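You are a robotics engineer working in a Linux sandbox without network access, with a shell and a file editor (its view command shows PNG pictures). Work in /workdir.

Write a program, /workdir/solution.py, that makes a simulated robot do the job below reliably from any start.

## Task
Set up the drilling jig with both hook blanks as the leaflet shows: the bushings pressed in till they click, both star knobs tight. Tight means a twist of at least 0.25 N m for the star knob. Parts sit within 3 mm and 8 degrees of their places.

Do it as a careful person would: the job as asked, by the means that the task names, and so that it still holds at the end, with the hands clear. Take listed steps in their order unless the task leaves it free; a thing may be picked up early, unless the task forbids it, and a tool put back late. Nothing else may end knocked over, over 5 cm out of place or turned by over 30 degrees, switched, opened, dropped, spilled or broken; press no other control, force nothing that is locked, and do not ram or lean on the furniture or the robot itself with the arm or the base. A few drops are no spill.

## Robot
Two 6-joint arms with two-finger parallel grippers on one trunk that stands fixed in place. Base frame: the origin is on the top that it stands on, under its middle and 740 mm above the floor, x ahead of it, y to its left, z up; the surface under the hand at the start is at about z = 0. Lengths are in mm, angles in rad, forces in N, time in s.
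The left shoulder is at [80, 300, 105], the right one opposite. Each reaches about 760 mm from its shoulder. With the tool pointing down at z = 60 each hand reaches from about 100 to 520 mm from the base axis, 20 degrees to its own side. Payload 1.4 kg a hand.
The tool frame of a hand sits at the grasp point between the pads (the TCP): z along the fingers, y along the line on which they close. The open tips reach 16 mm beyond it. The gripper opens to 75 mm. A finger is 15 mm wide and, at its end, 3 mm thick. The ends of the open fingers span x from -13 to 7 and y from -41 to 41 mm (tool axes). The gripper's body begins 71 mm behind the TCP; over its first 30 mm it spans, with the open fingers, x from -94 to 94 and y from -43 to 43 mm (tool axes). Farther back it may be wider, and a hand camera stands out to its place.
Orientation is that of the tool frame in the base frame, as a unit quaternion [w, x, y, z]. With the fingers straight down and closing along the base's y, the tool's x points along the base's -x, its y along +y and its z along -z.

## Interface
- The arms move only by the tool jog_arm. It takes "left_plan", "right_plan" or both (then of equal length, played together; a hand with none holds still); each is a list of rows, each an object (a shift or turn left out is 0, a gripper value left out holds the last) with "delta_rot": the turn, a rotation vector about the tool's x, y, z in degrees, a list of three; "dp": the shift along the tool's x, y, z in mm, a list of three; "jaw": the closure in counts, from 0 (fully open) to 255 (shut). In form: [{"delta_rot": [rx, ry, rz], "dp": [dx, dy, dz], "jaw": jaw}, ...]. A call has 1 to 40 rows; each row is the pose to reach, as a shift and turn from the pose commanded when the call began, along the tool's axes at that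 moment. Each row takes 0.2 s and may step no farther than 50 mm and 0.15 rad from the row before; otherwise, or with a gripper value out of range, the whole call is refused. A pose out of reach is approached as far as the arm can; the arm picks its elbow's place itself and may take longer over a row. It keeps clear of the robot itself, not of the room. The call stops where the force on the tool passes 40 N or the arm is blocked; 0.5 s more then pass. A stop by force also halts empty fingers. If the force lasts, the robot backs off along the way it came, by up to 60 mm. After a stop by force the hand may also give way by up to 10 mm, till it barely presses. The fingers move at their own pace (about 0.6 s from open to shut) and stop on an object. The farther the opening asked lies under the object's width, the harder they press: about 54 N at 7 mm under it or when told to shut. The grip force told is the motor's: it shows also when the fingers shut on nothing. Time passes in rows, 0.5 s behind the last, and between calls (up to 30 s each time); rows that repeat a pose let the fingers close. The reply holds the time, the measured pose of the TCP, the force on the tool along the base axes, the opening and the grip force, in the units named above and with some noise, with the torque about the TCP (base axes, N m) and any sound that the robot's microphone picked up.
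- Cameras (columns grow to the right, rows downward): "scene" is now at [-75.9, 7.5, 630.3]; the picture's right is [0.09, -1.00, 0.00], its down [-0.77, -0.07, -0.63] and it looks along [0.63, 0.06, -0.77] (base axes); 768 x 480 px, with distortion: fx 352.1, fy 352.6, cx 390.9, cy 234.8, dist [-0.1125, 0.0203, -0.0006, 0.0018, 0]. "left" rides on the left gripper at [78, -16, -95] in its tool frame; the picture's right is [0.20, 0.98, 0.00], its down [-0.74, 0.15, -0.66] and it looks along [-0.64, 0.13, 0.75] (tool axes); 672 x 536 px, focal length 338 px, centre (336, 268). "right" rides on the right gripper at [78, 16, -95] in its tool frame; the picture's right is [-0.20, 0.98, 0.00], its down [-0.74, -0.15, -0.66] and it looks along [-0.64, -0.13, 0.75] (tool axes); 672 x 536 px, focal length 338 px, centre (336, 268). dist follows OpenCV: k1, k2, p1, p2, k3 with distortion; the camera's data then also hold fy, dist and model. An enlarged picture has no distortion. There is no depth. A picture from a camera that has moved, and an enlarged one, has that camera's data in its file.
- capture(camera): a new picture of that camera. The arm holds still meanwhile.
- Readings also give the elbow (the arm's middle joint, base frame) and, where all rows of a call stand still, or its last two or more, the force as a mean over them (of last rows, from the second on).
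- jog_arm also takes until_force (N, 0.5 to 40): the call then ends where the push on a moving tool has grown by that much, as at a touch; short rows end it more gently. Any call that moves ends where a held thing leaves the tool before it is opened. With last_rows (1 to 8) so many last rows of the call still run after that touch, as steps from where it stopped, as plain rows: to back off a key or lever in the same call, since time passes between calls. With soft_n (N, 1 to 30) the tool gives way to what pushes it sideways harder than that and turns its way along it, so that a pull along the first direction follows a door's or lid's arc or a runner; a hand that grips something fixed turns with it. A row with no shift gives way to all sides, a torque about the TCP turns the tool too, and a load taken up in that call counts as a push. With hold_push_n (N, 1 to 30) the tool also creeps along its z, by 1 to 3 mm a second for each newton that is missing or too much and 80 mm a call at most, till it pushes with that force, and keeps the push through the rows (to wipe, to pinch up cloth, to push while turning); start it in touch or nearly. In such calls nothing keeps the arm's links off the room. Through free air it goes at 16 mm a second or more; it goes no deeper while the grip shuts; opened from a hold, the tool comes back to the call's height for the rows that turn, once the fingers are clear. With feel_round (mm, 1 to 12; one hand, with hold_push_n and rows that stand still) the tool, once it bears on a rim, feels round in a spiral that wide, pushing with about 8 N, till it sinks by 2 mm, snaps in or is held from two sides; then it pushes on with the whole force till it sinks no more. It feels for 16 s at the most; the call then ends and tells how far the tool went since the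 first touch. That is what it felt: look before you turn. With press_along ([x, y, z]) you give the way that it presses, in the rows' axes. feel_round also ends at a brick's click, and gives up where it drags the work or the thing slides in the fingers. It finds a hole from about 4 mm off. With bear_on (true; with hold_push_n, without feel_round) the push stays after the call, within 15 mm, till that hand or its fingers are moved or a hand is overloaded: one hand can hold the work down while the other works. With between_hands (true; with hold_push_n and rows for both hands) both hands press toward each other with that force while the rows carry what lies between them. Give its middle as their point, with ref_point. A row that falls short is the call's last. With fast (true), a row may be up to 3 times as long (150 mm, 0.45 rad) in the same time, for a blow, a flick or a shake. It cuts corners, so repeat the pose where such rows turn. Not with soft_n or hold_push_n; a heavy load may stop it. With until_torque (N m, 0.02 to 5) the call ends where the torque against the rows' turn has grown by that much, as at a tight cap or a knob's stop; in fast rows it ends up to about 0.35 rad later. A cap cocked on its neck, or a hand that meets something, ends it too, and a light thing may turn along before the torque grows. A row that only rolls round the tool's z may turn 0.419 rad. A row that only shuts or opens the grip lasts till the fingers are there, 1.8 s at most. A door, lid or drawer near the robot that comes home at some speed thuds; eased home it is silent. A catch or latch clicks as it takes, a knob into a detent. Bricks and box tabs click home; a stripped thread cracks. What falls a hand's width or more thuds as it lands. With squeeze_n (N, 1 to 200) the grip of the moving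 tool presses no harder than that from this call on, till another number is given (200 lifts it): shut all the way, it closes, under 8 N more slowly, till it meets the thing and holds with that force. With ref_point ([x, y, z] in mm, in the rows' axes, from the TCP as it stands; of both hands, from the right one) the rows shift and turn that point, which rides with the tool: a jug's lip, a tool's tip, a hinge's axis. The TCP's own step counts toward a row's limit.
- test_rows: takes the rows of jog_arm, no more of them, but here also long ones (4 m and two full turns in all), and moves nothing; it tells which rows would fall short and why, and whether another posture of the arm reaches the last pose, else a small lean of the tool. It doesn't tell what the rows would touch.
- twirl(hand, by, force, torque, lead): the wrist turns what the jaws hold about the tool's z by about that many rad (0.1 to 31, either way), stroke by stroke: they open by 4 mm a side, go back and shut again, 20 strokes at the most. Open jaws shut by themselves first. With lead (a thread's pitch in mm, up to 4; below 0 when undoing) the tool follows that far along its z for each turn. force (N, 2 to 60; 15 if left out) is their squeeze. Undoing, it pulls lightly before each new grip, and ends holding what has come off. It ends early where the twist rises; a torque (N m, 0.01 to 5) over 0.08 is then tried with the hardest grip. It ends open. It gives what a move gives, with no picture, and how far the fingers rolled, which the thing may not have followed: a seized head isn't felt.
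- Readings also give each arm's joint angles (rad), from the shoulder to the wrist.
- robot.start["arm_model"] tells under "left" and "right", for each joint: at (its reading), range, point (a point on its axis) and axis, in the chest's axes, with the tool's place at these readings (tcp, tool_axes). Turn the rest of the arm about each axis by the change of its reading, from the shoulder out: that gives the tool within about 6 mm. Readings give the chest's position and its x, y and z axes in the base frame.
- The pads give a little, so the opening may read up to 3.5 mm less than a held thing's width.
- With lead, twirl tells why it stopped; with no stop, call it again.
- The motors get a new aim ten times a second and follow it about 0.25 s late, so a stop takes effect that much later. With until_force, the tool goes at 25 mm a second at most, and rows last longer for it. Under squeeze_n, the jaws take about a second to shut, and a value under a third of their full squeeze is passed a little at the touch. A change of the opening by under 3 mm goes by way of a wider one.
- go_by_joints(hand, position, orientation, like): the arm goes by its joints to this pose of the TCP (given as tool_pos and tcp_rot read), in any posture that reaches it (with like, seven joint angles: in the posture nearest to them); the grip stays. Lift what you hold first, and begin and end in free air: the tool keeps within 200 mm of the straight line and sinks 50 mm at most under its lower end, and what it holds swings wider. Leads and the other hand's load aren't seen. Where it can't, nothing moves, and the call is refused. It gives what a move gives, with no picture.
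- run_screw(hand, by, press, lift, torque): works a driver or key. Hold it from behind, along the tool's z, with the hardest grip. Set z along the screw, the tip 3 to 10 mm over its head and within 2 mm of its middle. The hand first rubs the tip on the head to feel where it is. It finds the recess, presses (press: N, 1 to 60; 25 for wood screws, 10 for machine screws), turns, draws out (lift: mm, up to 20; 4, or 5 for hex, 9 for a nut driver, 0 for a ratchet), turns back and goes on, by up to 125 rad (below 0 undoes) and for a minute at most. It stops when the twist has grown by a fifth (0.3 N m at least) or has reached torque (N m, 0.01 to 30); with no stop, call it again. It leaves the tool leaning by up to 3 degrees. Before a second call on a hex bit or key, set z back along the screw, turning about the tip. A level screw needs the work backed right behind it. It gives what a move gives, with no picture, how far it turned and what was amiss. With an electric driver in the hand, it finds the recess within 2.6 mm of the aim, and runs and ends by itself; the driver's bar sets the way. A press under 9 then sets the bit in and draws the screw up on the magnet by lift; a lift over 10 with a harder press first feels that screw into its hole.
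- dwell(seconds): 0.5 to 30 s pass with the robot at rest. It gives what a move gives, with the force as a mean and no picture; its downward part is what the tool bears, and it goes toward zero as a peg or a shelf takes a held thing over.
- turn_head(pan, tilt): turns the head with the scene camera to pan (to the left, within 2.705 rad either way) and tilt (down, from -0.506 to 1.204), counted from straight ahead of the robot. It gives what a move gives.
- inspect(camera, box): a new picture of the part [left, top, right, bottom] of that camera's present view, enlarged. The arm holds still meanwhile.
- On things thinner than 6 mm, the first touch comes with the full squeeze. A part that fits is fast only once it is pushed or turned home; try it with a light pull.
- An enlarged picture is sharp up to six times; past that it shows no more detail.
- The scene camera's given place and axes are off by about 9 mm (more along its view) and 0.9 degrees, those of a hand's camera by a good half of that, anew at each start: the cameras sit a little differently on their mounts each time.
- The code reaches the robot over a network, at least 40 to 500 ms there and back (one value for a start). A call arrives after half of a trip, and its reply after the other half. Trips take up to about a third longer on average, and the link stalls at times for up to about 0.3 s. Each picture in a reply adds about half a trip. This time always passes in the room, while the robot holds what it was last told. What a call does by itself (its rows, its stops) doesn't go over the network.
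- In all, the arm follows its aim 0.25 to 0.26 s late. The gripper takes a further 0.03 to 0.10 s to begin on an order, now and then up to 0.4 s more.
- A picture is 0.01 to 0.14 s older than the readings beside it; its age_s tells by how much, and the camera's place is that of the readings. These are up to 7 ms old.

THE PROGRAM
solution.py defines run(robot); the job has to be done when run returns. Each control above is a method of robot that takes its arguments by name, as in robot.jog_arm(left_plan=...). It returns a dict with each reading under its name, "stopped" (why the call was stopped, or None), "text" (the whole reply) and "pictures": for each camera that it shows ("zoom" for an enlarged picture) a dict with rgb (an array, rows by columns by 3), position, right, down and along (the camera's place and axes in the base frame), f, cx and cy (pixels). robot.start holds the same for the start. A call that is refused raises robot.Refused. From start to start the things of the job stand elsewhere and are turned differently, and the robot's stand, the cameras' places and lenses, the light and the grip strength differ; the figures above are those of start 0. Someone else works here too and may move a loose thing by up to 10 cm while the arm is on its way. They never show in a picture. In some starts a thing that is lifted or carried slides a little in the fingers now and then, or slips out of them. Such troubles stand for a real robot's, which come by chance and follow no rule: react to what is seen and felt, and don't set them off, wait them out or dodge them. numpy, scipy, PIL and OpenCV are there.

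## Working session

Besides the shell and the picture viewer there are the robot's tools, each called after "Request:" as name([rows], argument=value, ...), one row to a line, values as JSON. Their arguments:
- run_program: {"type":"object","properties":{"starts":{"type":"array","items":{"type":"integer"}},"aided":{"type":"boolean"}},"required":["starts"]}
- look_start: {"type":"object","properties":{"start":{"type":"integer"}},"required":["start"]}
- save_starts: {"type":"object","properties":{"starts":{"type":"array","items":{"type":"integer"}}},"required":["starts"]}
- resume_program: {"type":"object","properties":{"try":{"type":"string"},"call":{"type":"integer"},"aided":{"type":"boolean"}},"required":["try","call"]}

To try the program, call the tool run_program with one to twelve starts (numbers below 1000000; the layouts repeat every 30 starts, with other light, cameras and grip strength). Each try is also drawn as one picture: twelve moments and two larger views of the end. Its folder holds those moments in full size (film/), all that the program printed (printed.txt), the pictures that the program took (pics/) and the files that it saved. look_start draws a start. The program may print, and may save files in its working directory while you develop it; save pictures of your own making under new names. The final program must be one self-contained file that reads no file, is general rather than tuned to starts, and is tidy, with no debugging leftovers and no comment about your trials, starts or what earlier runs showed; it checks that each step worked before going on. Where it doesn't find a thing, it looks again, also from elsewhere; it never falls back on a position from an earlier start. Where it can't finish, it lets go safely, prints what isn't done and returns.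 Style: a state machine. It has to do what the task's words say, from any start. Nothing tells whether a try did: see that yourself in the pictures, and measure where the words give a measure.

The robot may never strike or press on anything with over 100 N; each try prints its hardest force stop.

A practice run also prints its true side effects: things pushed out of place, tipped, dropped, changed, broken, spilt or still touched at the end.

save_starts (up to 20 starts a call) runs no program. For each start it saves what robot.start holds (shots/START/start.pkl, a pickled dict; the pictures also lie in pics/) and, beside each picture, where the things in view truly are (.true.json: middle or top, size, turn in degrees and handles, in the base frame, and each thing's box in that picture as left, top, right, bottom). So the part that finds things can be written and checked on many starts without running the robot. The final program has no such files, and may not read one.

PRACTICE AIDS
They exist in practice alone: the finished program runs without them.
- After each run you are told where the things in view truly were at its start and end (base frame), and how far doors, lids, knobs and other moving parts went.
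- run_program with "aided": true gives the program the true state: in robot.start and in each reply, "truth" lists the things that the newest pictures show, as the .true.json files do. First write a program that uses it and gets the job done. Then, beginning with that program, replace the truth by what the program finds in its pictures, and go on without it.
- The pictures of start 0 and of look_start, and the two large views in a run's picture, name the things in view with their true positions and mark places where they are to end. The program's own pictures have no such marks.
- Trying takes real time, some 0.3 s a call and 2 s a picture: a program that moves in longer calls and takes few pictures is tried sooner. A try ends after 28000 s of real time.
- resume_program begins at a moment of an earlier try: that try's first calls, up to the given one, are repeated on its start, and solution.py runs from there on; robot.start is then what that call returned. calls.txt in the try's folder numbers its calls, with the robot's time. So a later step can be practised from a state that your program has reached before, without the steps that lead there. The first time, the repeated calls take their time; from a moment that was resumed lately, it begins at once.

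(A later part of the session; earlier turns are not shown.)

```bash
cd /workdir; cat src/a_math.py src/b_shape.py src/c_models.py
```

```text
"""Sets up the drilling jig as its leaflet shows.

All that is known of the room is kept as solids in the frame of the build
board. Cameras, arms and parts are located by fitting these solids to the edges
in the pictures, and each part is steered onto its seat under the hand's camera.
"""

import contextlib
import enum
import itertools
import math
from collections import Counter
from dataclasses import dataclass

import cv2
import numpy as np
from scipy.spatial import ConvexHull
from scipy.spatial.transform import Rotation

# ---------------------------------------------------------------------------
# Poses (4 x 4 matrices, millimetres)
# ---------------------------------------------------------------------------

DEG = math.pi / 180
UP = np.array([0.0, 0.0, 1.0])
X, Y, Z = 0, 1, 2
inv = np.linalg.inv
norm = np.linalg.norm


class Trouble(Exception):
    """A step did not go as intended."""


class NoWay(Trouble):
    """A move was not begun, as the arm cannot make it."""


def pose(position=(0, 0, 0), rotation=None):
    T = np.eye(4)
    T[:3, 3] = position
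    if rotation is not None:
        T[:3, :3] = rotation
    return T


def shift(x=0.0, y=0.0, z=0.0):
    return pose((x, y, z))


def turn(axis, angle):
    """Rotation about X, Y or Z; an array of angles gives an array of poses."""
    c, s = np.cos(angle), np.sin(angle)
    i, j = (axis + 1) % 3, (axis + 2) % 3
    T = np.zeros(np.shape(angle) + (4, 4)) + np.eye(4)
    T[..., i, i], T[..., i, j], T[..., j, i], T[..., j, j] = c, -s, s, c
    return T


def rot_matrix(vector):
    return cv2.Rodrigues(np.asarray(vector, float))[0]


def rot_vector(T):
    return Rotation.from_matrix(T[..., :3, :3]).as_rotvec()


def about(point, vector, move=(0, 0, 0)):
    """Turn by a rotation vector about a point, then shift."""
    R = rot_matrix(vector)
    return pose(point - R @ point + move, R)


def apply(T, points):
    """Move points by a pose, or a list of points by each of many poses."""
    origin = T[:3, 3] if T.ndim == 2 else T[..., None, :3, 3]
    return np.asarray(points, float) @ np.swapaxes(T[..., :3, :3], -1, -2) + origin


def heading(T):
    return math.atan2(T[1, 0], T[0, 0])


def angle_between(a, b):
    return math.atan2(norm(np.cross(a, b)), np.dot(a, b))


def turn_onto(a, b):
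    """The shortest rotation vector that takes direction a to direction b."""
    axis = np.cross(a, b)
    return axis / max(norm(axis), 1e-12) * angle_between(a, b)


def gap(A, B):
    """Distance and angle between poses."""
    cos = (np.sum(A[..., :3, :3] * B[..., :3, :3], (-1, -2)) - 1) / 2
    return norm(A[..., :3, 3] - B[..., :3, 3], axis=-1), np.arccos(np.clip(cos, -1, 1))


def between(A, B, count):
    """Poses in so many even steps along the straight line from A to B."""
    vector, move = rot_vector(B @ inv(A)), B[:3, 3] - A[:3, 3]
    return np.array([about(A[:3, 3], vector * k, move * k) @ A for k in np.arange(1, count + 1) / count])



# ---------------------------------------------------------------------------
# Solids
# ---------------------------------------------------------------------------

# Log brightness, redness and blueness of each material, and their spreads.
PALETTE = {
    'unknown': (4.80, -0.10, -0.10, 3.00, 3.00, 3.00),
    'robot': (4.80, -0.10, -0.10, 3.00, 3.00, 3.00),
    'table': (5.00, -0.19, -0.02, 0.40, 0.08, 0.08),
    'paper': (5.30, -0.19, 0.00, 0.40, 0.10, 0.10),
    'board': (4.58, -0.41, -0.17, 0.40, 0.10, 0.09),
    'base': (5.15, -0.10, -0.17, 0.50, 0.09, 0.11),
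    'cleat': (4.90, 0.00, -0.31, 0.50, 0.11, 0.13),
    'fence': (4.37, 0.05, -0.20, 0.40, 0.15, 0.13),
    'red': (4.35, 0.64, -0.07, 0.50, 0.25, 0.15),
    'blank': (4.80, -0.07, -0.21, 0.60, 0.10, 0.14),
    'steel': (4.95, -0.15, -0.07, 0.55, 0.12, 0.13),
    'blue': (4.66, -0.55, 0.51, 0.40, 0.20, 0.20),
    'brass': (4.25, 0.03, -1.00, 0.60, 0.25, 0.35),
    'black': (4.00, -0.20, 0.00, 0.50, 0.12, 0.13),
    'finger': (3.90, -0.20, 0.03, 0.50, 0.11, 0.11),
}
MATERIALS = list(PALETTE)
COLOURS = np.array(list(PALETTE.values()), np.float32)


def rectangle(x0, x1, y0, y1):
    return np.array([(x0, y0), (x1, y0), (x1, y1), (x0, y1)], float)


def arc(x, y, radius, start, end, count):
    a = np.linspace(start, end, count) * DEG
    return np.stack([x + radius * np.cos(a), y + radius * np.sin(a)], 1)


def circle(radius, x=0.0, y=0.0, count=28):
    return arc(x, y, radius, 0, 360, count + 1)[:-1]


def inset(outline, by):
    """A counter-clockwise outline with its sides moved inward."""
    side = np.roll(outline, -1, 0) - outline
    inward = np.stack([-side[:, 1], side[:, 0]], 1) / norm(side, axis=1)[:, None]
    before = np.roll(inward, 1, 0)
    return outline + by * (inward + before) / (1 + np.sum(inward * before, 1))[:, None]


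def ring(outline, z):
    return np.column_stack([outline, np.full(len(outline), float(z))])


def walls(outline, z0, z1, bevel=0.0):
    """The rings of an upright prism, with bevelled rims if asked."""
    if not bevel:
        return [ring(outline, z0), ring(outline, z1)]
    rim = inset(outline, bevel)
    return [ring(rim, z0), ring(outline, z0 + abs(bevel)), ring(outline, z1 - abs(bevel)), ring(rim, z1)]


def turned(profile, x=0.0, y=0.0):
    """The rings of a lathe part from its (radius, z) profile."""
    return [ring(circle(r, x, y), z) for r, z in profile]


def block(material, x0, x1, y0, y1, z0, z1):
    return material, walls(rectangle(*sorted((x0, x1)), *sorted((y0, y1))), z0, z1), []


def lattice(low, high, spacing):
    """Points at most so far apart that fill a box."""
    axes = [np.linspace(a, b, math.ceil((b - a) / spacing) + 1) for a, b in zip(low, high)]
    return np.stack(np.meshgrid(*axes), -1).reshape(-1, len(axes))


class Shape:
    """Solids made of stacked rings, with sample points along their edges.

    Each solid is (material, rings, bores); a bore is a stack of rings too.
    """

    def __init__(self, solids, spacing=1.5):
        self.faces, materials, stacks = [], [], []
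        for material, rings, bores in solids:
            bottom, top = [], []
            for k, stack in enumerate([rings, *bores]):
                first = sum(len(r) for r in stacks)
                stacks.extend(stack)
                index = first + np.arange(len(stack) * len(stack[0])).reshape(len(stack), -1)
                index = index[:, ::-1] if k else index
                bottom.append(index[0, ::-1])
                top.append(index[-1])
                for low, high in zip(index, index[1:]):
                    quads = np.stack([low, np.roll(low, -1), np.roll(high, -1), high], 1)
                    self.faces.extend([quad] for quad in quads)
            self.faces.extend([bottom, top])
            materials.extend([MATERIALS.index(material)] * (len(self.faces) - len(materials)))
        self.vertices = np.vstack(stacks)
        self.materials = np.array(materials)
        corners = [self.vertices[loops[0]] for loops in self.faces]
        self.middles = np.array([c.mean(0) for c in corners])
        normals = np.array([np.cross(c, np.roll(c, -1, 0)).sum(0) for c in corners])
        self.normals = normals / norm(normals, axis=1)[:, None]
        self._sample_edges(spacing)

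    def _sample_edges(self, spacing):
        owner = {(a, b): k for k, loops in enumerate(self.faces) for loop in loops
                 for a, b in zip(loop, np.roll(loop, -1))}
        edges = np.array([(a, b, k, owner[b, a]) for (a, b), k in owner.items() if a < b])
        span = self.vertices[edges[:, 1]] - self.vertices[edges[:, 0]]
        length = norm(span, axis=1)
        counts = np.maximum(np.round(length / spacing), 1).astype(int)
        self.edge_of = np.repeat(np.arange(len(edges)), counts)
        self.fraction = np.concatenate([(np.arange(n) + 0.5) / n for n in counts])[:, None]
        self.ends = edges[self.edge_of, :2]
        self.sides = edges[self.edge_of, 2:]
        self.points = self.vertices[self.ends[:, 0]] + self.fraction * span[self.edge_of]
        self.tangents = (span / length[:, None])[self.edge_of]
        bend = np.sum(self.normals[self.sides[:, 0]] * self.normals[self.sides[:, 1]], 1)
        self.sharp = bend < math.cos(35 * DEG)

# ---------------------------------------------------------------------------
# The workplace, in the frame of the build board (origin on the table under its middle)
# ---------------------------------------------------------------------------

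BOTH = (1, -1)
BOARD_SIZE, BOARD_TOP = (260, 680), 11.0
BASE_TOP, STUD_TOP = 29.0, 70.0
STUD_X, STUD_Y = -5.0, 98.0
THREAD_LENGTH, THREAD_PITCH = 7.3, 1.25
BASE_PLACE = shift(15)
LEAFLET_WIDTH, LEAFLET_DEPTH, LEAFLET_HEIGHT = 420.0, 150.0, 265.0

TABLE = Shape([block('table', -415, 370, -600, 600, -20, 0)], 200)
SURROUNDS = Shape([block('unknown', 355, 420, -700, 700, 0, 700), block('unknown', -480, 420, -700, -590, 0, 700),
                   block('unknown', -480, 420, 610, 700, 0, 80)], 200)
BOARD = Shape([block('board', -130, 130, -340, 340, 0, BOARD_TOP)], 2.5)
FITTINGS = Shape([solid for s in BOTH for solid in (
    block('cleat', -7, 37, s * 121, s * 131, BOARD_TOP, 19.2),
    block('cleat', 15 + s * 56, 15 + s * 66, -40, 40, BOARD_TOP, 19.2),
    block('cleat', s * 80, s * 88, 166, 234, BOARD_TOP, 19),
    block('cleat', s * 80, s * 88, -200, -160, BOARD_TOP, 19),
    ('cleat', walls(rectangle(s * 35 - 15, s * 35 + 15, -255, -225), BOARD_TOP, 22),
     [walls(circle(6.9, s * 35, -240), BOARD_TOP, 22)]))])
BASE = Shape([block('base', -55, 55, -120, 120, BOARD_TOP, BASE_TOP),
              block('fence', -38, -23.4, -79.8, 79.8, BASE_TOP - 1, 34.1),
              *(('steel', turned([(3.95, BASE_TOP), (3.95, STUD_TOP - 0.9), (3.05, STUD_TOP)], STUD_X, s * STUD_Y), [])
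                for s in BOTH)])
LEAFLET = Shape([('paper', [ring(rectangle(x, x + 4, -LEAFLET_WIDTH / 2, LEAFLET_WIDTH / 2), z)
                            for x, z in ((0, 0), (LEAFLET_DEPTH, LEAFLET_HEIGHT))], [])], 4)

# ---------------------------------------------------------------------------
# The robot's outward shape
# ---------------------------------------------------------------------------

POST = Shape([('robot', [*turned([(58, 0), (58, 20), (36, 24)]), ring(circle(36, -150), 480)], [])], 200)
PEDESTAL = Shape([('robot', turned([(50, -105), (50, 60)]), []), block('robot', -38, 38, -104, 104, -105, -101)], 200)
LIMBS = [Shape([block('robot', *box)], 200) for box in (
    (-45, 45, -48, 48, -40, 310), (-45, 285, -45, 45, -40, 105), (-40, 40, -45, 45, -110, 40), (-95, 110, -50, 50, -190, 16))]

TIP = 16.0
FULL_OPENING = 75.0
# Sections of a finger in the tool frame: z, back and front x, inner and outer y from the pad.
FINGER_SECTIONS = np.array([(-60.8, -88.0, 4.0, 5.45, 25.2), (-48.7, -63.4, 6.0, 3.07, 23.2),
                            (-11.4, -28.7, 6.66, 0.64, 7.05), (11.6, -8.7, 6.3, -0.25, 3.3),
                            (TIP, -3.4, 5.85, 0.0, 2.64)])
PALM = Shape([block('finger', -92, 4, -45, 45, -100, -70)], 200)


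def finger_shape(side, with_carriage):
    rings = [ring(rectangle(back, front, *sorted((side * inner, side * outer))), z)
             for z, back, front, inner, outer in FINGER_SECTIONS]
    carriage = [block('finger', -15.8, 6.3, -35.4 * side, 22.9 * side, -68.8, -63)] if with_carriage else []
    return Shape([('finger', rings, []), *carriage], 1.0)


FINGERS = {(side, carriage): finger_shape(side, carriage) for side in BOTH for carriage in (False, True)}


def finger_points(opening, levels):
    """Points on both fingers' sections at these levels."""
    points = []
    for z in levels:
        back, front, inner, outer = (np.interp(z, FINGER_SECTIONS[:, 0], column) for column in FINGER_SECTIONS.T[1:])
        points.append(lattice((back, inner + opening / 2, z), (front, outer + opening / 2, z), 7 - z / 8))
    points = np.vstack(points)
    return np.vstack([points, points * (1, -1, 1)])


def hand_points(side, opening):
    """Points on the fingertips, on the rest of the fingers, and on the body and its camera."""
    body = np.vstack([lattice((-92, -45, -100), (6, 45, -70), 30), lattice((-80, -36, -170), (-8, 36, -130), 40),
                      lattice((66, -14, -116), (94, 14, -90), 14) - (0, 16 * side, 0)])
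    return finger_points(opening, (TIP, 11.6, 6)), finger_points(opening, (-2, -11, -23, -36, -49, -61)), body


# ---------------------------------------------------------------------------
# The parts: their shapes, their symmetries and the ways to grip them
# ---------------------------------------------------------------------------

LEAN_STEP = 7.5 * DEG
LEANS = np.arange(0, 360, 7.5) * DEG


@dataclass
class Pinch:
    """The fingers close along an axis of the part through a centre, from any side round that axis."""
    centre: tuple
    axis: int
    width: float
    depths: tuple       # how far the tips may reach past the centre, best first
    seats: bool = True  # whether the part may go onto the jig from this grip


@dataclass
class Grip:
    tool: np.ndarray    # in the part's frame
    pinch: Pinch
    cost: float

    @property
    def opening(self):
        return min(self.pinch.width + 13, FULL_OPENING)


class Kind:
    """A kind of part. Its frame lies in its middle, with z up as it sits in the jig."""

    def __init__(self, name, solids, pieces, fold, pinches, rests, spacing=1.5, spins=(0,)):
        self.name, self.shape = name, Shape(solids, spacing)
        self.spins = turn(Z, np.array(spins) * DEG)     # turns by which a round part looks a little different
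        self.pieces = [np.vstack(rings) for rings in pieces]
        # A part is known by the colour of its last solid.
        self.material, mark, _ = solids[-1]
        self.marks = self.pieces if len(solids) == 1 else [np.vstack(mark)]
        self.area = ConvexHull(np.vstack(self.marks)[:, :2]).volume
        self.round = fold > 2
        self.twins = turn(Z, np.arange(fold) * 360 / fold * DEG)
        self.rests = rests
        self.size = np.ptp(self.shape.vertices, axis=0)
        self.radius = norm(self.shape.vertices, axis=1).max()
        self.long = self.radius > 60
        self.bulk = lattice(-self.size / 2, self.size / 2, 10)
        self.attitudes = list(self._attitudes(fold))
        hulls = [ConvexHull(piece).equations for piece in self.pieces]
        self.grips = [self._grip(pinch, flip, rank, lean, hulls) for pinch in pinches
                      for flip in (BOTH if fold == 1 else (1,)) for rank in range(len(pinch.depths)) for lean in LEANS]

    def _attitudes(self, fold):
        """The ways in which the part may lie, each with its odds."""
        if self.round:
            tilts = [turn(Y, tilt * DEG) for tilt in (0, 25, 50, 75, 100, 125, 155, 180)]
        else:
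            tilts = [turn(X, tilt * DEG) for tilt in ((0, 90, 180, 270) if len(self.rests) > 1 else (0,))]
        for number, tilt in enumerate(tilts):
            count = max(round(16 * norm(tilt[:2, 2])), 1) if self.round else round(self.radius / 1.5 / fold)
            for yaw in np.arange(count) * 360 / count / (1 if self.round else fold):
                yield turn(Z, yaw * DEG) @ tilt, 0.95 if number else 1.0

    @staticmethod
    def _grip(pinch, flip, rank, lean, hulls):
        y, z = flip * np.eye(3)[pinch.axis], -np.eye(3)[Y if pinch.axis == Z else Z]
        square = pose(pinch.centre, np.stack([np.cross(y, z), y, z], 1))
        tool = square @ turn(Y, lean) @ shift(z=pinch.depths[rank] - TIP)
        fingers = apply(tool, finger_points(pinch.width + 4, (TIP, 10, 4, -2, -8, -14, -20, -30, -40)))
        blocked = any(np.any(np.all(fingers @ hull[:, :3].T + hull[:, 3] < 1, 1)) for hull in hulls)
        return Grip(tool, pinch, math.inf if blocked else 0.6 * rank + (0 if pinch.seats else 3))

    def lowest(self, T):
        return apply(T, self.shape.vertices)[:, 2].min()

    def highest(self, T):
        return apply(T, self.shape.vertices)[:, 2].max()

    def clearance(self, T):
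        """How far the fingers have to rise from a grip to be clear of the part."""
        return self.highest(T) - T[2, 3] + 12

    def nearest_twin(self, goal, T):
        """Of the poses that look just like the goal, the one that T reaches with the least turn."""
        if self.round:
            return pose(goal[:3, 3], rot_matrix(turn_onto(T[:3, 2], goal[:3, 2])) @ T[:3, :3])
        twins = goal @ self.twins
        return twins[np.argmin(gap(twins, T)[1])]


def nest_plate():
    outside = walls(rectangle(-112, 112, -26, 26), -4, 4)
    holes = [walls(circle(4.6, s * STUD_Y, -8), -4, 4) for s in BOTH]
    pocket = np.array([(-35.7, -20.7), (35.7, -20.7), (35.7, 20.7), (5, 20.7), (5, 4.7), (-35.7, 4.7)])
    pockets = [walls(pocket + (s * 43, 0), -4, 4) for s in BOTH]
    return Kind('nest plate', [('red', outside, holes + pockets)], [outside], 1,
                [Pinch((-2, 0, 0), Y, 52, (2.5, 1.2, 0, -1))], [np.eye(4)])


def guide_bar():
    outside = walls(rectangle(-112, 112, -14, 14), -5, 5)
    holes = [walls(circle(r, s * x), -5, 5) for s in BOTH for r, x in ((4.3, STUD_Y), (6, 43))]
    return Kind('guide bar', [('steel', outside, holes), block('blue', -26, 26, -8, 8, 4.8, 5.1)], [outside], 2,
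                [Pinch((0, 0, 0), Y, 28, (3.3, 2, 0.5))], [np.eye(4)])


def hook_blank():
    heel, tip = arc(28, -13, 7, -90, 0, 6), arc(27.2, 12.2, 7.8, 0, 170, 11)
    outline = np.vstack([[(-35, -20)], heel, tip, arc(11.3, 12.7, 8.9, -12, -80, 5), [(10.5, 3.8), (-35, 3.8)]])
    shank, hook = np.vstack([[(-35, -20)], heel, [(35, 3.8), (-35, 3.8)]]), np.vstack([[(16, 3.8), (35, 3.8)], tip])
    pinches = [Pinch((-6, -8, 4.5), Y, 24, (3.8, 2.3, 0.8)), Pinch((0, -4.5, 0), X, 70, (5, 3), False),
               Pinch((0, -8, 0), Z, 19, (5,), False)]
    return Kind('hook blank', [('blank', walls(outline, -9.4, 9.4), [])],
                [walls(shank, -9.4, 9.4), walls(hook, -9.4, 9.4)], 1, pinches, [np.eye(4), turn(X, 90 * DEG)], 1.0)


def drill_bushing():
    outside = turned([(4.8, -9), (6, -7.8), (6, 0), (8.2, 0), (9, 0.8), (9, 8.2), (8.2, 9)])
    bore = turned([(3.2, -9), (2.5, -8.3), (2.5, 8.3), (3.2, 9)])
    return Kind('drill bushing', [('brass', outside, [bore])], [outside[:3], outside[3:]], 24,
                [Pinch((0, 0, 4.8), Y, 18, (2.6, 1.3)), Pinch((0, 0, -4.5), Y, 12, (2.6, 1.3), False)],
                [np.eye(4), turn(Y, 90 * DEG)], 0.6)


def star_knob():
    def section(z, radius, lobes=0.0):
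        a = np.arange(40) * 9 * DEG
        return ring(circle(1, count=40) * (radius + lobes * np.cos(5 * a))[:, None], z - 12.5)

    outside = [section(0, 10.3), section(10.5, 10.3), section(10.5, 16.5, 1.7), section(12.9, 19, 1.7),
               section(21.8, 19, 1.7), section(25, 16.5, 1.7)]
    return Kind('star knob', [('black', outside, [turned([(4.2, -12.5), (4.2, 12.5)])])],
                [outside[:2], outside[2:]], 20, [Pinch((0, 0, 5), Y, 40, (6.5, 3.5))], [np.eye(4), turn(Y, 90 * DEG)], 1.0,
                (0, 24, 48))


KINDS = PLATE, BLANK, BAR, BUSHING, KNOB = nest_plate(), hook_blank(), guide_bar(), drill_bushing(), star_knob()


@dataclass(eq=False)
class Thing:
    name: str
    shape: Shape
    pose: np.ndarray
    kind: Kind = None


@dataclass(eq=False)
class Seat:
    """A place in the jig, given in the frame of the base or of the part that carries it."""
    name: str
    kind: Kind
    host: str
    place: np.ndarray
    entry: float        # how far over its place the part first meets the jig
    let_go: float = 0.0  # how far over its place the fingers have to leave it
    part: Thing = None
    done: bool = False
    fast: bool = False  # whether a bushing has clicked, or a knob is tight


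def leaflet_steps():
    """The seats in the leaflet's order, the left one of a pair first."""
    sides = (('left', 1), ('right', -1))
    return [
        Seat('nest plate', PLATE, 'base', shift(STUD_X + 8, 0, 33) @ turn(Z, -90 * DEG), 41, 4),
        *(Seat(f'{name} blank', BLANK, 'nest plate', shift(-43 * s, 0, 5.5), 8, 0.5) for name, s in sides),
        Seat('guide bar', BAR, 'base', shift(STUD_X, 0, 53) @ turn(Z, -90 * DEG), 22),
        *(Seat(f'{name} bushing', BUSHING, 'guide bar', shift(-43 * s, 0, 5), 9) for name, s in sides),
        *(Seat(f'{name} knob', KNOB, 'base', shift(STUD_X, STUD_Y * s, 70.5), 12, THREAD_LENGTH) for name, s in sides)]
```

```bash
cd /workdir; cat src/d_vision.py src/e_world.py
```

```text
# ---------------------------------------------------------------------------
# Vision: solids are drawn where they are believed to be, and their edges are
# moved onto the edges of the picture
# ---------------------------------------------------------------------------

NEAR_PLANE = 15.0
TONE = np.array([[1 / 3, 1 / 3, 1 / 3], [1, -1, 0], [0, -1, 1]], np.float32)
CONTRAST = np.array([1.0, 1.3, 1.3], np.float32)


def tones(rgb):
    """Log brightness, redness and blueness."""
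    return np.log(np.asarray(rgb, np.float32) + 8) @ TONE.T


class View:
    """A picture without distortion, and the pose of the camera that took it."""

    def __init__(self, picture, camera_pose):
        self.rgb = cv2.GaussianBlur(np.asarray(picture['rgb'], np.float32), (0, 0), 0.6)
        self.height, self.width = self.rgb.shape[:2]
        self.f = float(picture['f'])
        self.centre = np.array([picture['cx'], picture['cy']], float) - 0.5
        self.pose = camera_pose
        self.cast = None

    def project(self, points):
        local = apply(inv(self.pose), points)
        return self.pixels(local), local[..., 2]

    def pixels(self, local):
        return local[..., :2] / np.maximum(local[..., 2:], 1e-3) * self.f + self.centre

    def rays(self, uv):
        uv = np.asarray(uv, float)
        return np.concatenate([(uv - self.centre) / self.f, np.ones(uv.shape[:-1] + (1,))], -1)

    def on_plane(self, uv, z):
        ray = self.rays(uv) @ self.pose[:3, :3].T
        return self.pose[:3, 3] + ray * (z - self.pose[2, 3]) / ray[..., 2:]

    def inside(self, uv, margin=0):
        return ((uv[..., 0] >= margin) & (uv[..., 0] <= self.width - 1 - margin)
                & (uv[..., 1] >= margin) & (uv[..., 1] <= self.height - 1 - margin))


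def clip_near(loop):
    if loop[:, 2].min() >= NEAR_PLANE:
        return loop
    kept = []
    for a, b in zip(loop, np.roll(loop, -1, 0)):
        if a[2] >= NEAR_PLANE:
            kept.append(a)
        if (a[2] >= NEAR_PLANE) != (b[2] >= NEAR_PLANE):
            kept.append(a + (b - a) * (NEAR_PLANE - a[2]) / (b[2] - a[2]))
    return np.array(kept).reshape(-1, 3)


class Drawing:
    """The face, body and material that each pixel of a view should show."""

    def __init__(self, view, bodies):
        self.view, self.names = view, list(bodies)
        self.face = np.zeros((view.height, view.width), np.int32)
        nearness = self.nearness = np.zeros(self.face.shape, np.float32)
        planes, owners, materials = [np.zeros((1, 3))], [[-1]], [[0]]
        across = ((np.arange(view.width) - view.centre[0]) / view.f).astype(np.float32)
        down = ((np.arange(view.height) - view.centre[1]) / view.f).astype(np.float32)[:, None]
        size, count = np.array([view.width, view.height]), 1
        for number, (shape, T) in enumerate(bodies.values()):
            M = inv(view.pose) @ T
            vertices, normals = apply(M, shape.vertices), shape.normals @ M[:3, :3].T
            offsets = np.sum(normals * apply(M, shape.middles), 1)
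            plane = (normals / np.minimum(offsets, -1e-6)[:, None]).astype(np.float32)
            uv, ahead = view.pixels(vertices), vertices[:, 2].min() >= NEAR_PLANE
            unseen = vertices[:, 2].max() < NEAR_PLANE or ahead and np.any((uv.max(0) < 0) | (uv.min(0) > size))
            for k in [] if unseen else np.flatnonzero(offsets < -1e-3):
                loops = [uv[loop] if ahead else view.pixels(clip_near(vertices[loop])) for loop in shape.faces[k]]
                if len(loops[0]) < 3:
                    continue
                u0, v0 = np.maximum(loops[0].min(0), 0).astype(int)
                u1, v1 = np.minimum(loops[0].max(0) + 2, size).astype(int)
                if u1 <= u0 or v1 <= v0:
                    continue
                mask = np.zeros((v1 - v0, u1 - u0), np.uint8)
                cv2.fillPoly(mask, [((p - (u0, v0)) * 16).astype(np.int32) for p in loops if len(p) > 2], 1, shift=4)
                near = plane[k, 0] * across[u0:u1] + (plane[k, 1] * down[v0:v1] + plane[k, 2])
                near = np.minimum(near, np.float32(1 / max(vertices[shape.faces[k][0], 2].min(), NEAR_PLANE)))
                front = (mask > 0) & (near > nearness[v0:v1, u0:u1])
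                nearness[v0:v1, u0:u1][front] = near[front]
                self.face[v0:v1, u0:u1][front] = count + k
            planes.append(plane)
            owners.append([number] * len(plane))
            materials.append(shape.materials)
            count += len(plane)
        self.planes, self.owners = np.vstack(planes), np.concatenate(owners)
        self.materials = np.concatenate(materials)

    def face_at(self, uv):
        u = np.clip(np.round(uv[:, 0]), 0, self.view.width - 1).astype(int)
        v = np.clip(np.round(uv[:, 1]), 0, self.view.height - 1).astype(int)
        return self.face[v, u]

    def mask(self, names):
        return np.isin(self.owners, [self.names.index(n) for n in names if n in self.names])[self.face]

    def colour_cast(self):
        """How the picture's tones differ from the nominal ones, judged on the large surfaces."""
        material = self.materials[self.face[::6, ::6]]
        large = np.isin(material, [MATERIALS.index(m) for m in ('table', 'board', 'base')])
        if large.sum() < 200:
            return np.zeros(3, np.float32)
        return np.median(tones(self.view.rgb[::6, ::6][large]) - COLOURS[material[large], :3], 0)


def likeness(tone, material):
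    """From 0 to 1: how well the tones suit the materials."""
    model = COLOURS[material]
    return np.exp(-0.5 * np.sum(((tone - model[..., :3]) / model[..., 3:]) ** 2, -1) / 2)


class Edges:
    """The visible edge points of some bodies in a view, and the picture's edges near each."""

    CHOICES = 4

    def __init__(self, drawing, bodies, names, spacing):
        view = self.view = drawing.view
        eye = view.pose[:3, 3]
        hand = drawing.mask([n for n in drawing.names if 'finger' in n and n not in names])
        hand = cv2.dilate(hand.astype(np.uint8), np.ones((7, 7), np.uint8))
        found = []
        for name in names:
            shape, T = bodies[name]
            sight = apply(inv(T), eye) - shape.points
            facing = np.einsum('nkj,nj->nk', shape.normals[shape.sides], sight) > 0
            index = np.flatnonzero((facing[:, 0] != facing[:, 1]) | (facing[:, 0] & shape.sharp))
            points = apply(T, shape.points[index])
            uv, depth = view.project(points)
            seen = view.inside(uv, 3) & (depth > NEAR_PLANE)
            index, points, uv, depth = index[seen], points[seen], uv[seen], depth[seen]
            along = view.project(points + 0.1 * shape.tangents[index] @ T[:3, :3].T)[0] - uv
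            normal = along[:, ::-1] * (-1, 1) / (norm(along, axis=1)[:, None] + 1e-9)
            faces = np.stack([drawing.face_at(uv + s * normal) for s in (-1.7, 1.7)], 1)
            behind = 1 / np.maximum(np.einsum('nkj,nj->nk', drawing.planes[faces], view.rays(uv)), 1e-6)
            clear = behind > depth[:, None] - 1.5 - 2 * depth[:, None] / view.f
            own = drawing.owners[faces] == drawing.names.index(name)
            keep = clear.any(1) & (clear | own).all(1) & own.any(1) & (norm(along, axis=1) > 0.015 * view.f / depth)
            keep &= hand[uv[:, 1].astype(int), uv[:, 0].astype(int)] == 0
            cell = np.column_stack([uv // spacing, shape.sides[index].min(1)])[keep]
            pick = np.flatnonzero(keep)[np.unique(cell, axis=0, return_index=True)[1]]
            sides = np.stack([drawing.materials[drawing.face_at(uv[pick] + s * normal[pick])] for s in (-2.5, 2.5)], 1)
            found.append((points[pick], uv[pick], normal[pick], sides))
        self.points, self.uv, self.normal, self.sides = map(np.concatenate, zip(*found))
        self.outline = self.sides[:, 0] != self.sides[:, 1]

    def search(self, reach):
        """Find the likeliest few edges within so many pixels of each point."""
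        view, count = self.view, len(self.uv)
        steps = np.arange(-reach - 3, reach + 4, dtype=np.float32)
        line = self.uv[:, None] + steps[None, :, None] * self.normal[:, None]
        aside = (self.normal[:, ::-1] * (1, -1))[:, None]
        rgb = sum(cv2.remap(view.rgb, (line + s * aside).astype(np.float32), None, cv2.INTER_LINEAR,
                            borderMode=cv2.BORDER_REPLICATE) for s in (-1.3, 0, 1.3)) / 3
        tone = tones(rgb) - view.cast
        contrast = norm((tone[:, 4:-2] - tone[:, 2:-4]) * CONTRAST, axis=2)
        before, after = (tone[:, :-6] + tone[:, 1:-5]) / 2, (tone[:, 6:] + tone[:, 5:-1]) / 2
        match = (0.05 + likeness(before, self.sides[:, :1])) * (0.05 + likeness(after, self.sides[:, 1:]))
        slope = norm(rgb[:, 4:-2] - rgb[:, 2:-4], axis=2)
        peak = np.zeros(slope.shape, bool)
        peak[:, 1:-1] = (slope[:, 1:-1] >= slope[:, :-2]) & (slope[:, 1:-1] > slope[:, 2:])
        score = peak * view.inside(line[:, 3:-3], 1) * match * contrast ** 3 / (contrast ** 3 + 0.13 ** 3)
        best = np.argsort(-score, 1)[:, :self.CHOICES]
        rows = np.arange(count)[:, None]
        a, b, c = (slope[rows, np.clip(best + d, 0, 2 * reach)] for d in (-1, 0, 1))
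        self.offsets = best - reach + np.clip(0.5 * (a - c) / np.minimum(a - 2 * b + c, -1e-6), -0.5, 0.5)
        self.scores = score[rows, best] * np.where(self.outline, 1.0, 0.5)[:, None]

    def linearise(self, D, pivot, axes):
        """Pixel shifts across the edges under the displacement D, and their rates of change."""
        points = apply(D, self.points)
        uv, depth = self.view.project(points)
        slant = np.sum(self.normal * (uv - self.view.centre), 1)
        push = np.column_stack([self.normal * self.view.f, -slant]) / depth[:, None] @ self.view.pose[:3, :3].T
        rates = np.hstack([push @ axes, np.cross(points - apply(D, pivot), push) @ axes])
        return np.sum((uv - self.uv) * self.normal, 1), rates


@dataclass
class Fit:
    move: np.ndarray        # displacement of the fitted bodies, in the world
    support: float          # share of their outline that the pictures confirm
    count: int              # number of outline points looked at
    information: np.ndarray  # what the pictures tell about the six parameters


def align(views, bodies, names, pivot, sigma, axes=np.eye(3), riders=()):
    """Displace the named bodies as one so that their edges meet those of the pictures.

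    sigma holds the doubt (mm along the axes, degrees about them through the pivot).
    Riders move along, but their edges do not count.
    """
    pivot, sigma = np.asarray(pivot, float), np.asarray(sigma, float) * np.repeat([1, DEG], 3)
    x, information, edges = np.zeros(6), np.diag(sigma ** -2), []
    rng = np.random.default_rng(0)

    def displacement(x):
        return about(pivot, axes @ x[3:], axes @ x[:3])

    def refine(x, back, widths):
        for width in widths:
            parts = [e.linearise(displacement(x) @ back, apply(inv(back), pivot), axes) for e in edges]
            moved, rates = map(np.concatenate, zip(*parts))
            miss = offsets - moved[:, None]
            share = scores * np.exp(-0.5 * (miss / width) ** 2)
            total = share.sum(1)
            weight = share / (total + 0.08)[:, None] / (1.5 * width) ** 2
            information = rates.T @ (rates * weight.sum(1)[:, None]) + np.diag(sigma ** -2)
            x = x + np.linalg.solve(information, rates.T @ (weight * miss).sum(1) - x / sigma ** 2)
        return x, information, total

    for stage in range(5):
        back = inv(displacement(x))
        placed = {n: (s, displacement(x) @ T if n in names or n in riders else T) for n, (s, T) in bodies.items()}
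        edges = []
        for view in views:
            drawing = Drawing(view, placed)
            view.cast = drawing.colour_cast()
            edges.append(Edges(drawing, placed, names, 5 if stage else 7))
        edges = [e for e in edges if len(e.uv)]
        if sum(len(e.uv) for e in edges) < 12:
            return Fit(np.eye(4), 0.0, 0, np.zeros((6, 6)))
        rates = np.vstack([e.linearise(np.eye(4), apply(displacement(x), pivot), axes)[1] for e in edges])
        if stage == 0:
            reach = int(np.clip(2.5 * np.percentile(norm(rates * sigma, axis=1), 80), 6, 90))
        for e in edges:
            e.search(reach)
        offsets, scores = np.vstack([e.offsets for e in edges]), np.vstack([e.scores for e in edges])
        starts, width = [x], min(reach / 3, 2.0)
        if stage == 0 and reach > 8:
            width = max(reach / 9, 2.0)
            starts += best_guesses(rng, rates, sigma, offsets, scores, width)
        widths = np.geomspace(width, max(width / 2.5, 0.6), 10)
        trials = [refine(start, back, widths) for start in starts]
        x, information, total = max(trials, key=lambda t: 0.3 * np.log(0.08 + t[2]).sum() - 0.5 * np.sum((t[0] / sigma) ** 2))
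        if reach <= 4:
            break
        reach = max(reach // 3, 4)
    outline = np.concatenate([e.outline for e in edges])
    support = float(np.mean(total[outline] > 0.05)) if outline.any() else 0.0
    return Fit(displacement(x), support, int(outline.sum()), information - np.diag(sigma ** -2))


def best_guesses(rng, rates, sigma, offsets, scores, width, count=5):
    """Draw displacements within the doubt and keep those that bring the most edges together."""
    some = rng.permutation(len(rates))[:250]
    guesses = rng.normal(size=(1500, 6)) * sigma * 1.2
    for spread in (0.3, None):
        miss = (offsets[some] - (guesses @ rates[some].T)[..., None]).astype(np.float32)
        merit = np.log(0.15 + np.sum(scores[some] * np.exp(-0.5 * (miss / (1.3 * width)) ** 2), 2)).sum(1)
        order = np.argsort(-merit)
        if spread is None:
            return list(guesses[order[:4 * count:4]])
        guesses = np.repeat(guesses[order[:30]], 30, 0) + rng.normal(size=(900, 6)) * sigma * spread


# ---------------------------------------------------------------------------
# What is where
# ---------------------------------------------------------------------------

class World:
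    """The things in the room, as far as they are known."""

    def __init__(self):
        self.things = {}
        self.seats = leaflet_steps()
        for name, shape in (('table', TABLE), ('board', BOARD), ('fittings', FITTINGS)):
            self.add(name, shape, np.eye(4))
        self.add('base', BASE, BASE_PLACE)

    def add(self, name, shape, T, kind=None):
        self.things[name] = Thing(name, shape, T, kind)
        return self.things[name]

    def add_part(self, kind, T):
        name = next(name for k in range(99) if (name := f'{kind.name} {k}') not in self.things)
        return self.add(name, kind.shape, T, kind)

    def remove(self, thing):
        del self.things[thing.name]

    def bodies(self, without=None):
        return {name: (thing.shape, thing.pose) for name, thing in self.things.items() if thing is not without}

    def seated(self):
        return [seat.part for seat in self.seats if seat.part]

    def loose(self, kind=None):
        return [thing for thing in self.things.values()
                if thing.kind and kind in (None, thing.kind) and thing not in self.seated()]

    def landmarks(self):
        return ['board', 'fittings', 'base', *(part.name for part in self.seated() if not part.kind.round)]

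    def host(self, seat):
        return next((other.part for other in self.seats if other.name == seat.host), self.things['base'])

    def seat_pose(self, seat):
        return self.host(seat).pose @ seat.place

    def wanted(self, kind):
        return sum(seat.kind is kind and not seat.part for seat in self.seats)

    def terrain(self, without=None):
        return Terrain({**self.bodies(without), 'surrounds': (SURROUNDS, np.eye(4))})


class Terrain:
    """The height of everything, as seen from far above."""

    EYE, CELL = 20000.0, 2.0

    def __init__(self, bodies):
        picture = {'rgb': np.zeros((680, 440, 3)), 'f': self.EYE / self.CELL, 'cx': 240, 'cy': 340}
        self.view = View(picture, shift(z=self.EYE) @ turn(X, 180 * DEG))
        nearness = np.maximum(Drawing(self.view, bodies).nearness, 1 / self.EYE)
        self.maps = {0: (self.EYE - 1 / nearness.astype(float)).astype(np.float32)}

    def height(self, points, margin=0):
        """The highest ground within the margin of each point, sideways; the lowest for a margin below zero."""
        if margin not in self.maps:
            disc = cv2.getStructuringElement(cv2.MORPH_ELLIPSE, (2 * round(abs(margin) / self.CELL) + 1,) * 2)
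            self.maps[margin] = (cv2.dilate if margin > 0 else cv2.erode)(self.maps[0], disc)
        scale = self.view.f / (self.EYE - points[..., 2])
        u = np.clip(points[..., 0] * scale + self.view.centre[0] + 0.5, 0, self.view.width - 1)
        v = np.clip(self.view.centre[1] + 0.5 - points[..., 1] * scale, 0, self.view.height - 1)
        return self.maps[margin][v.astype(int), u.astype(int)]

    def room(self, points, sideways, below):
        """By how much the lowest of the points clears the margins; below zero it does not."""
        return (points[..., 2] - self.height(points, sideways)).min(-1) - below
```

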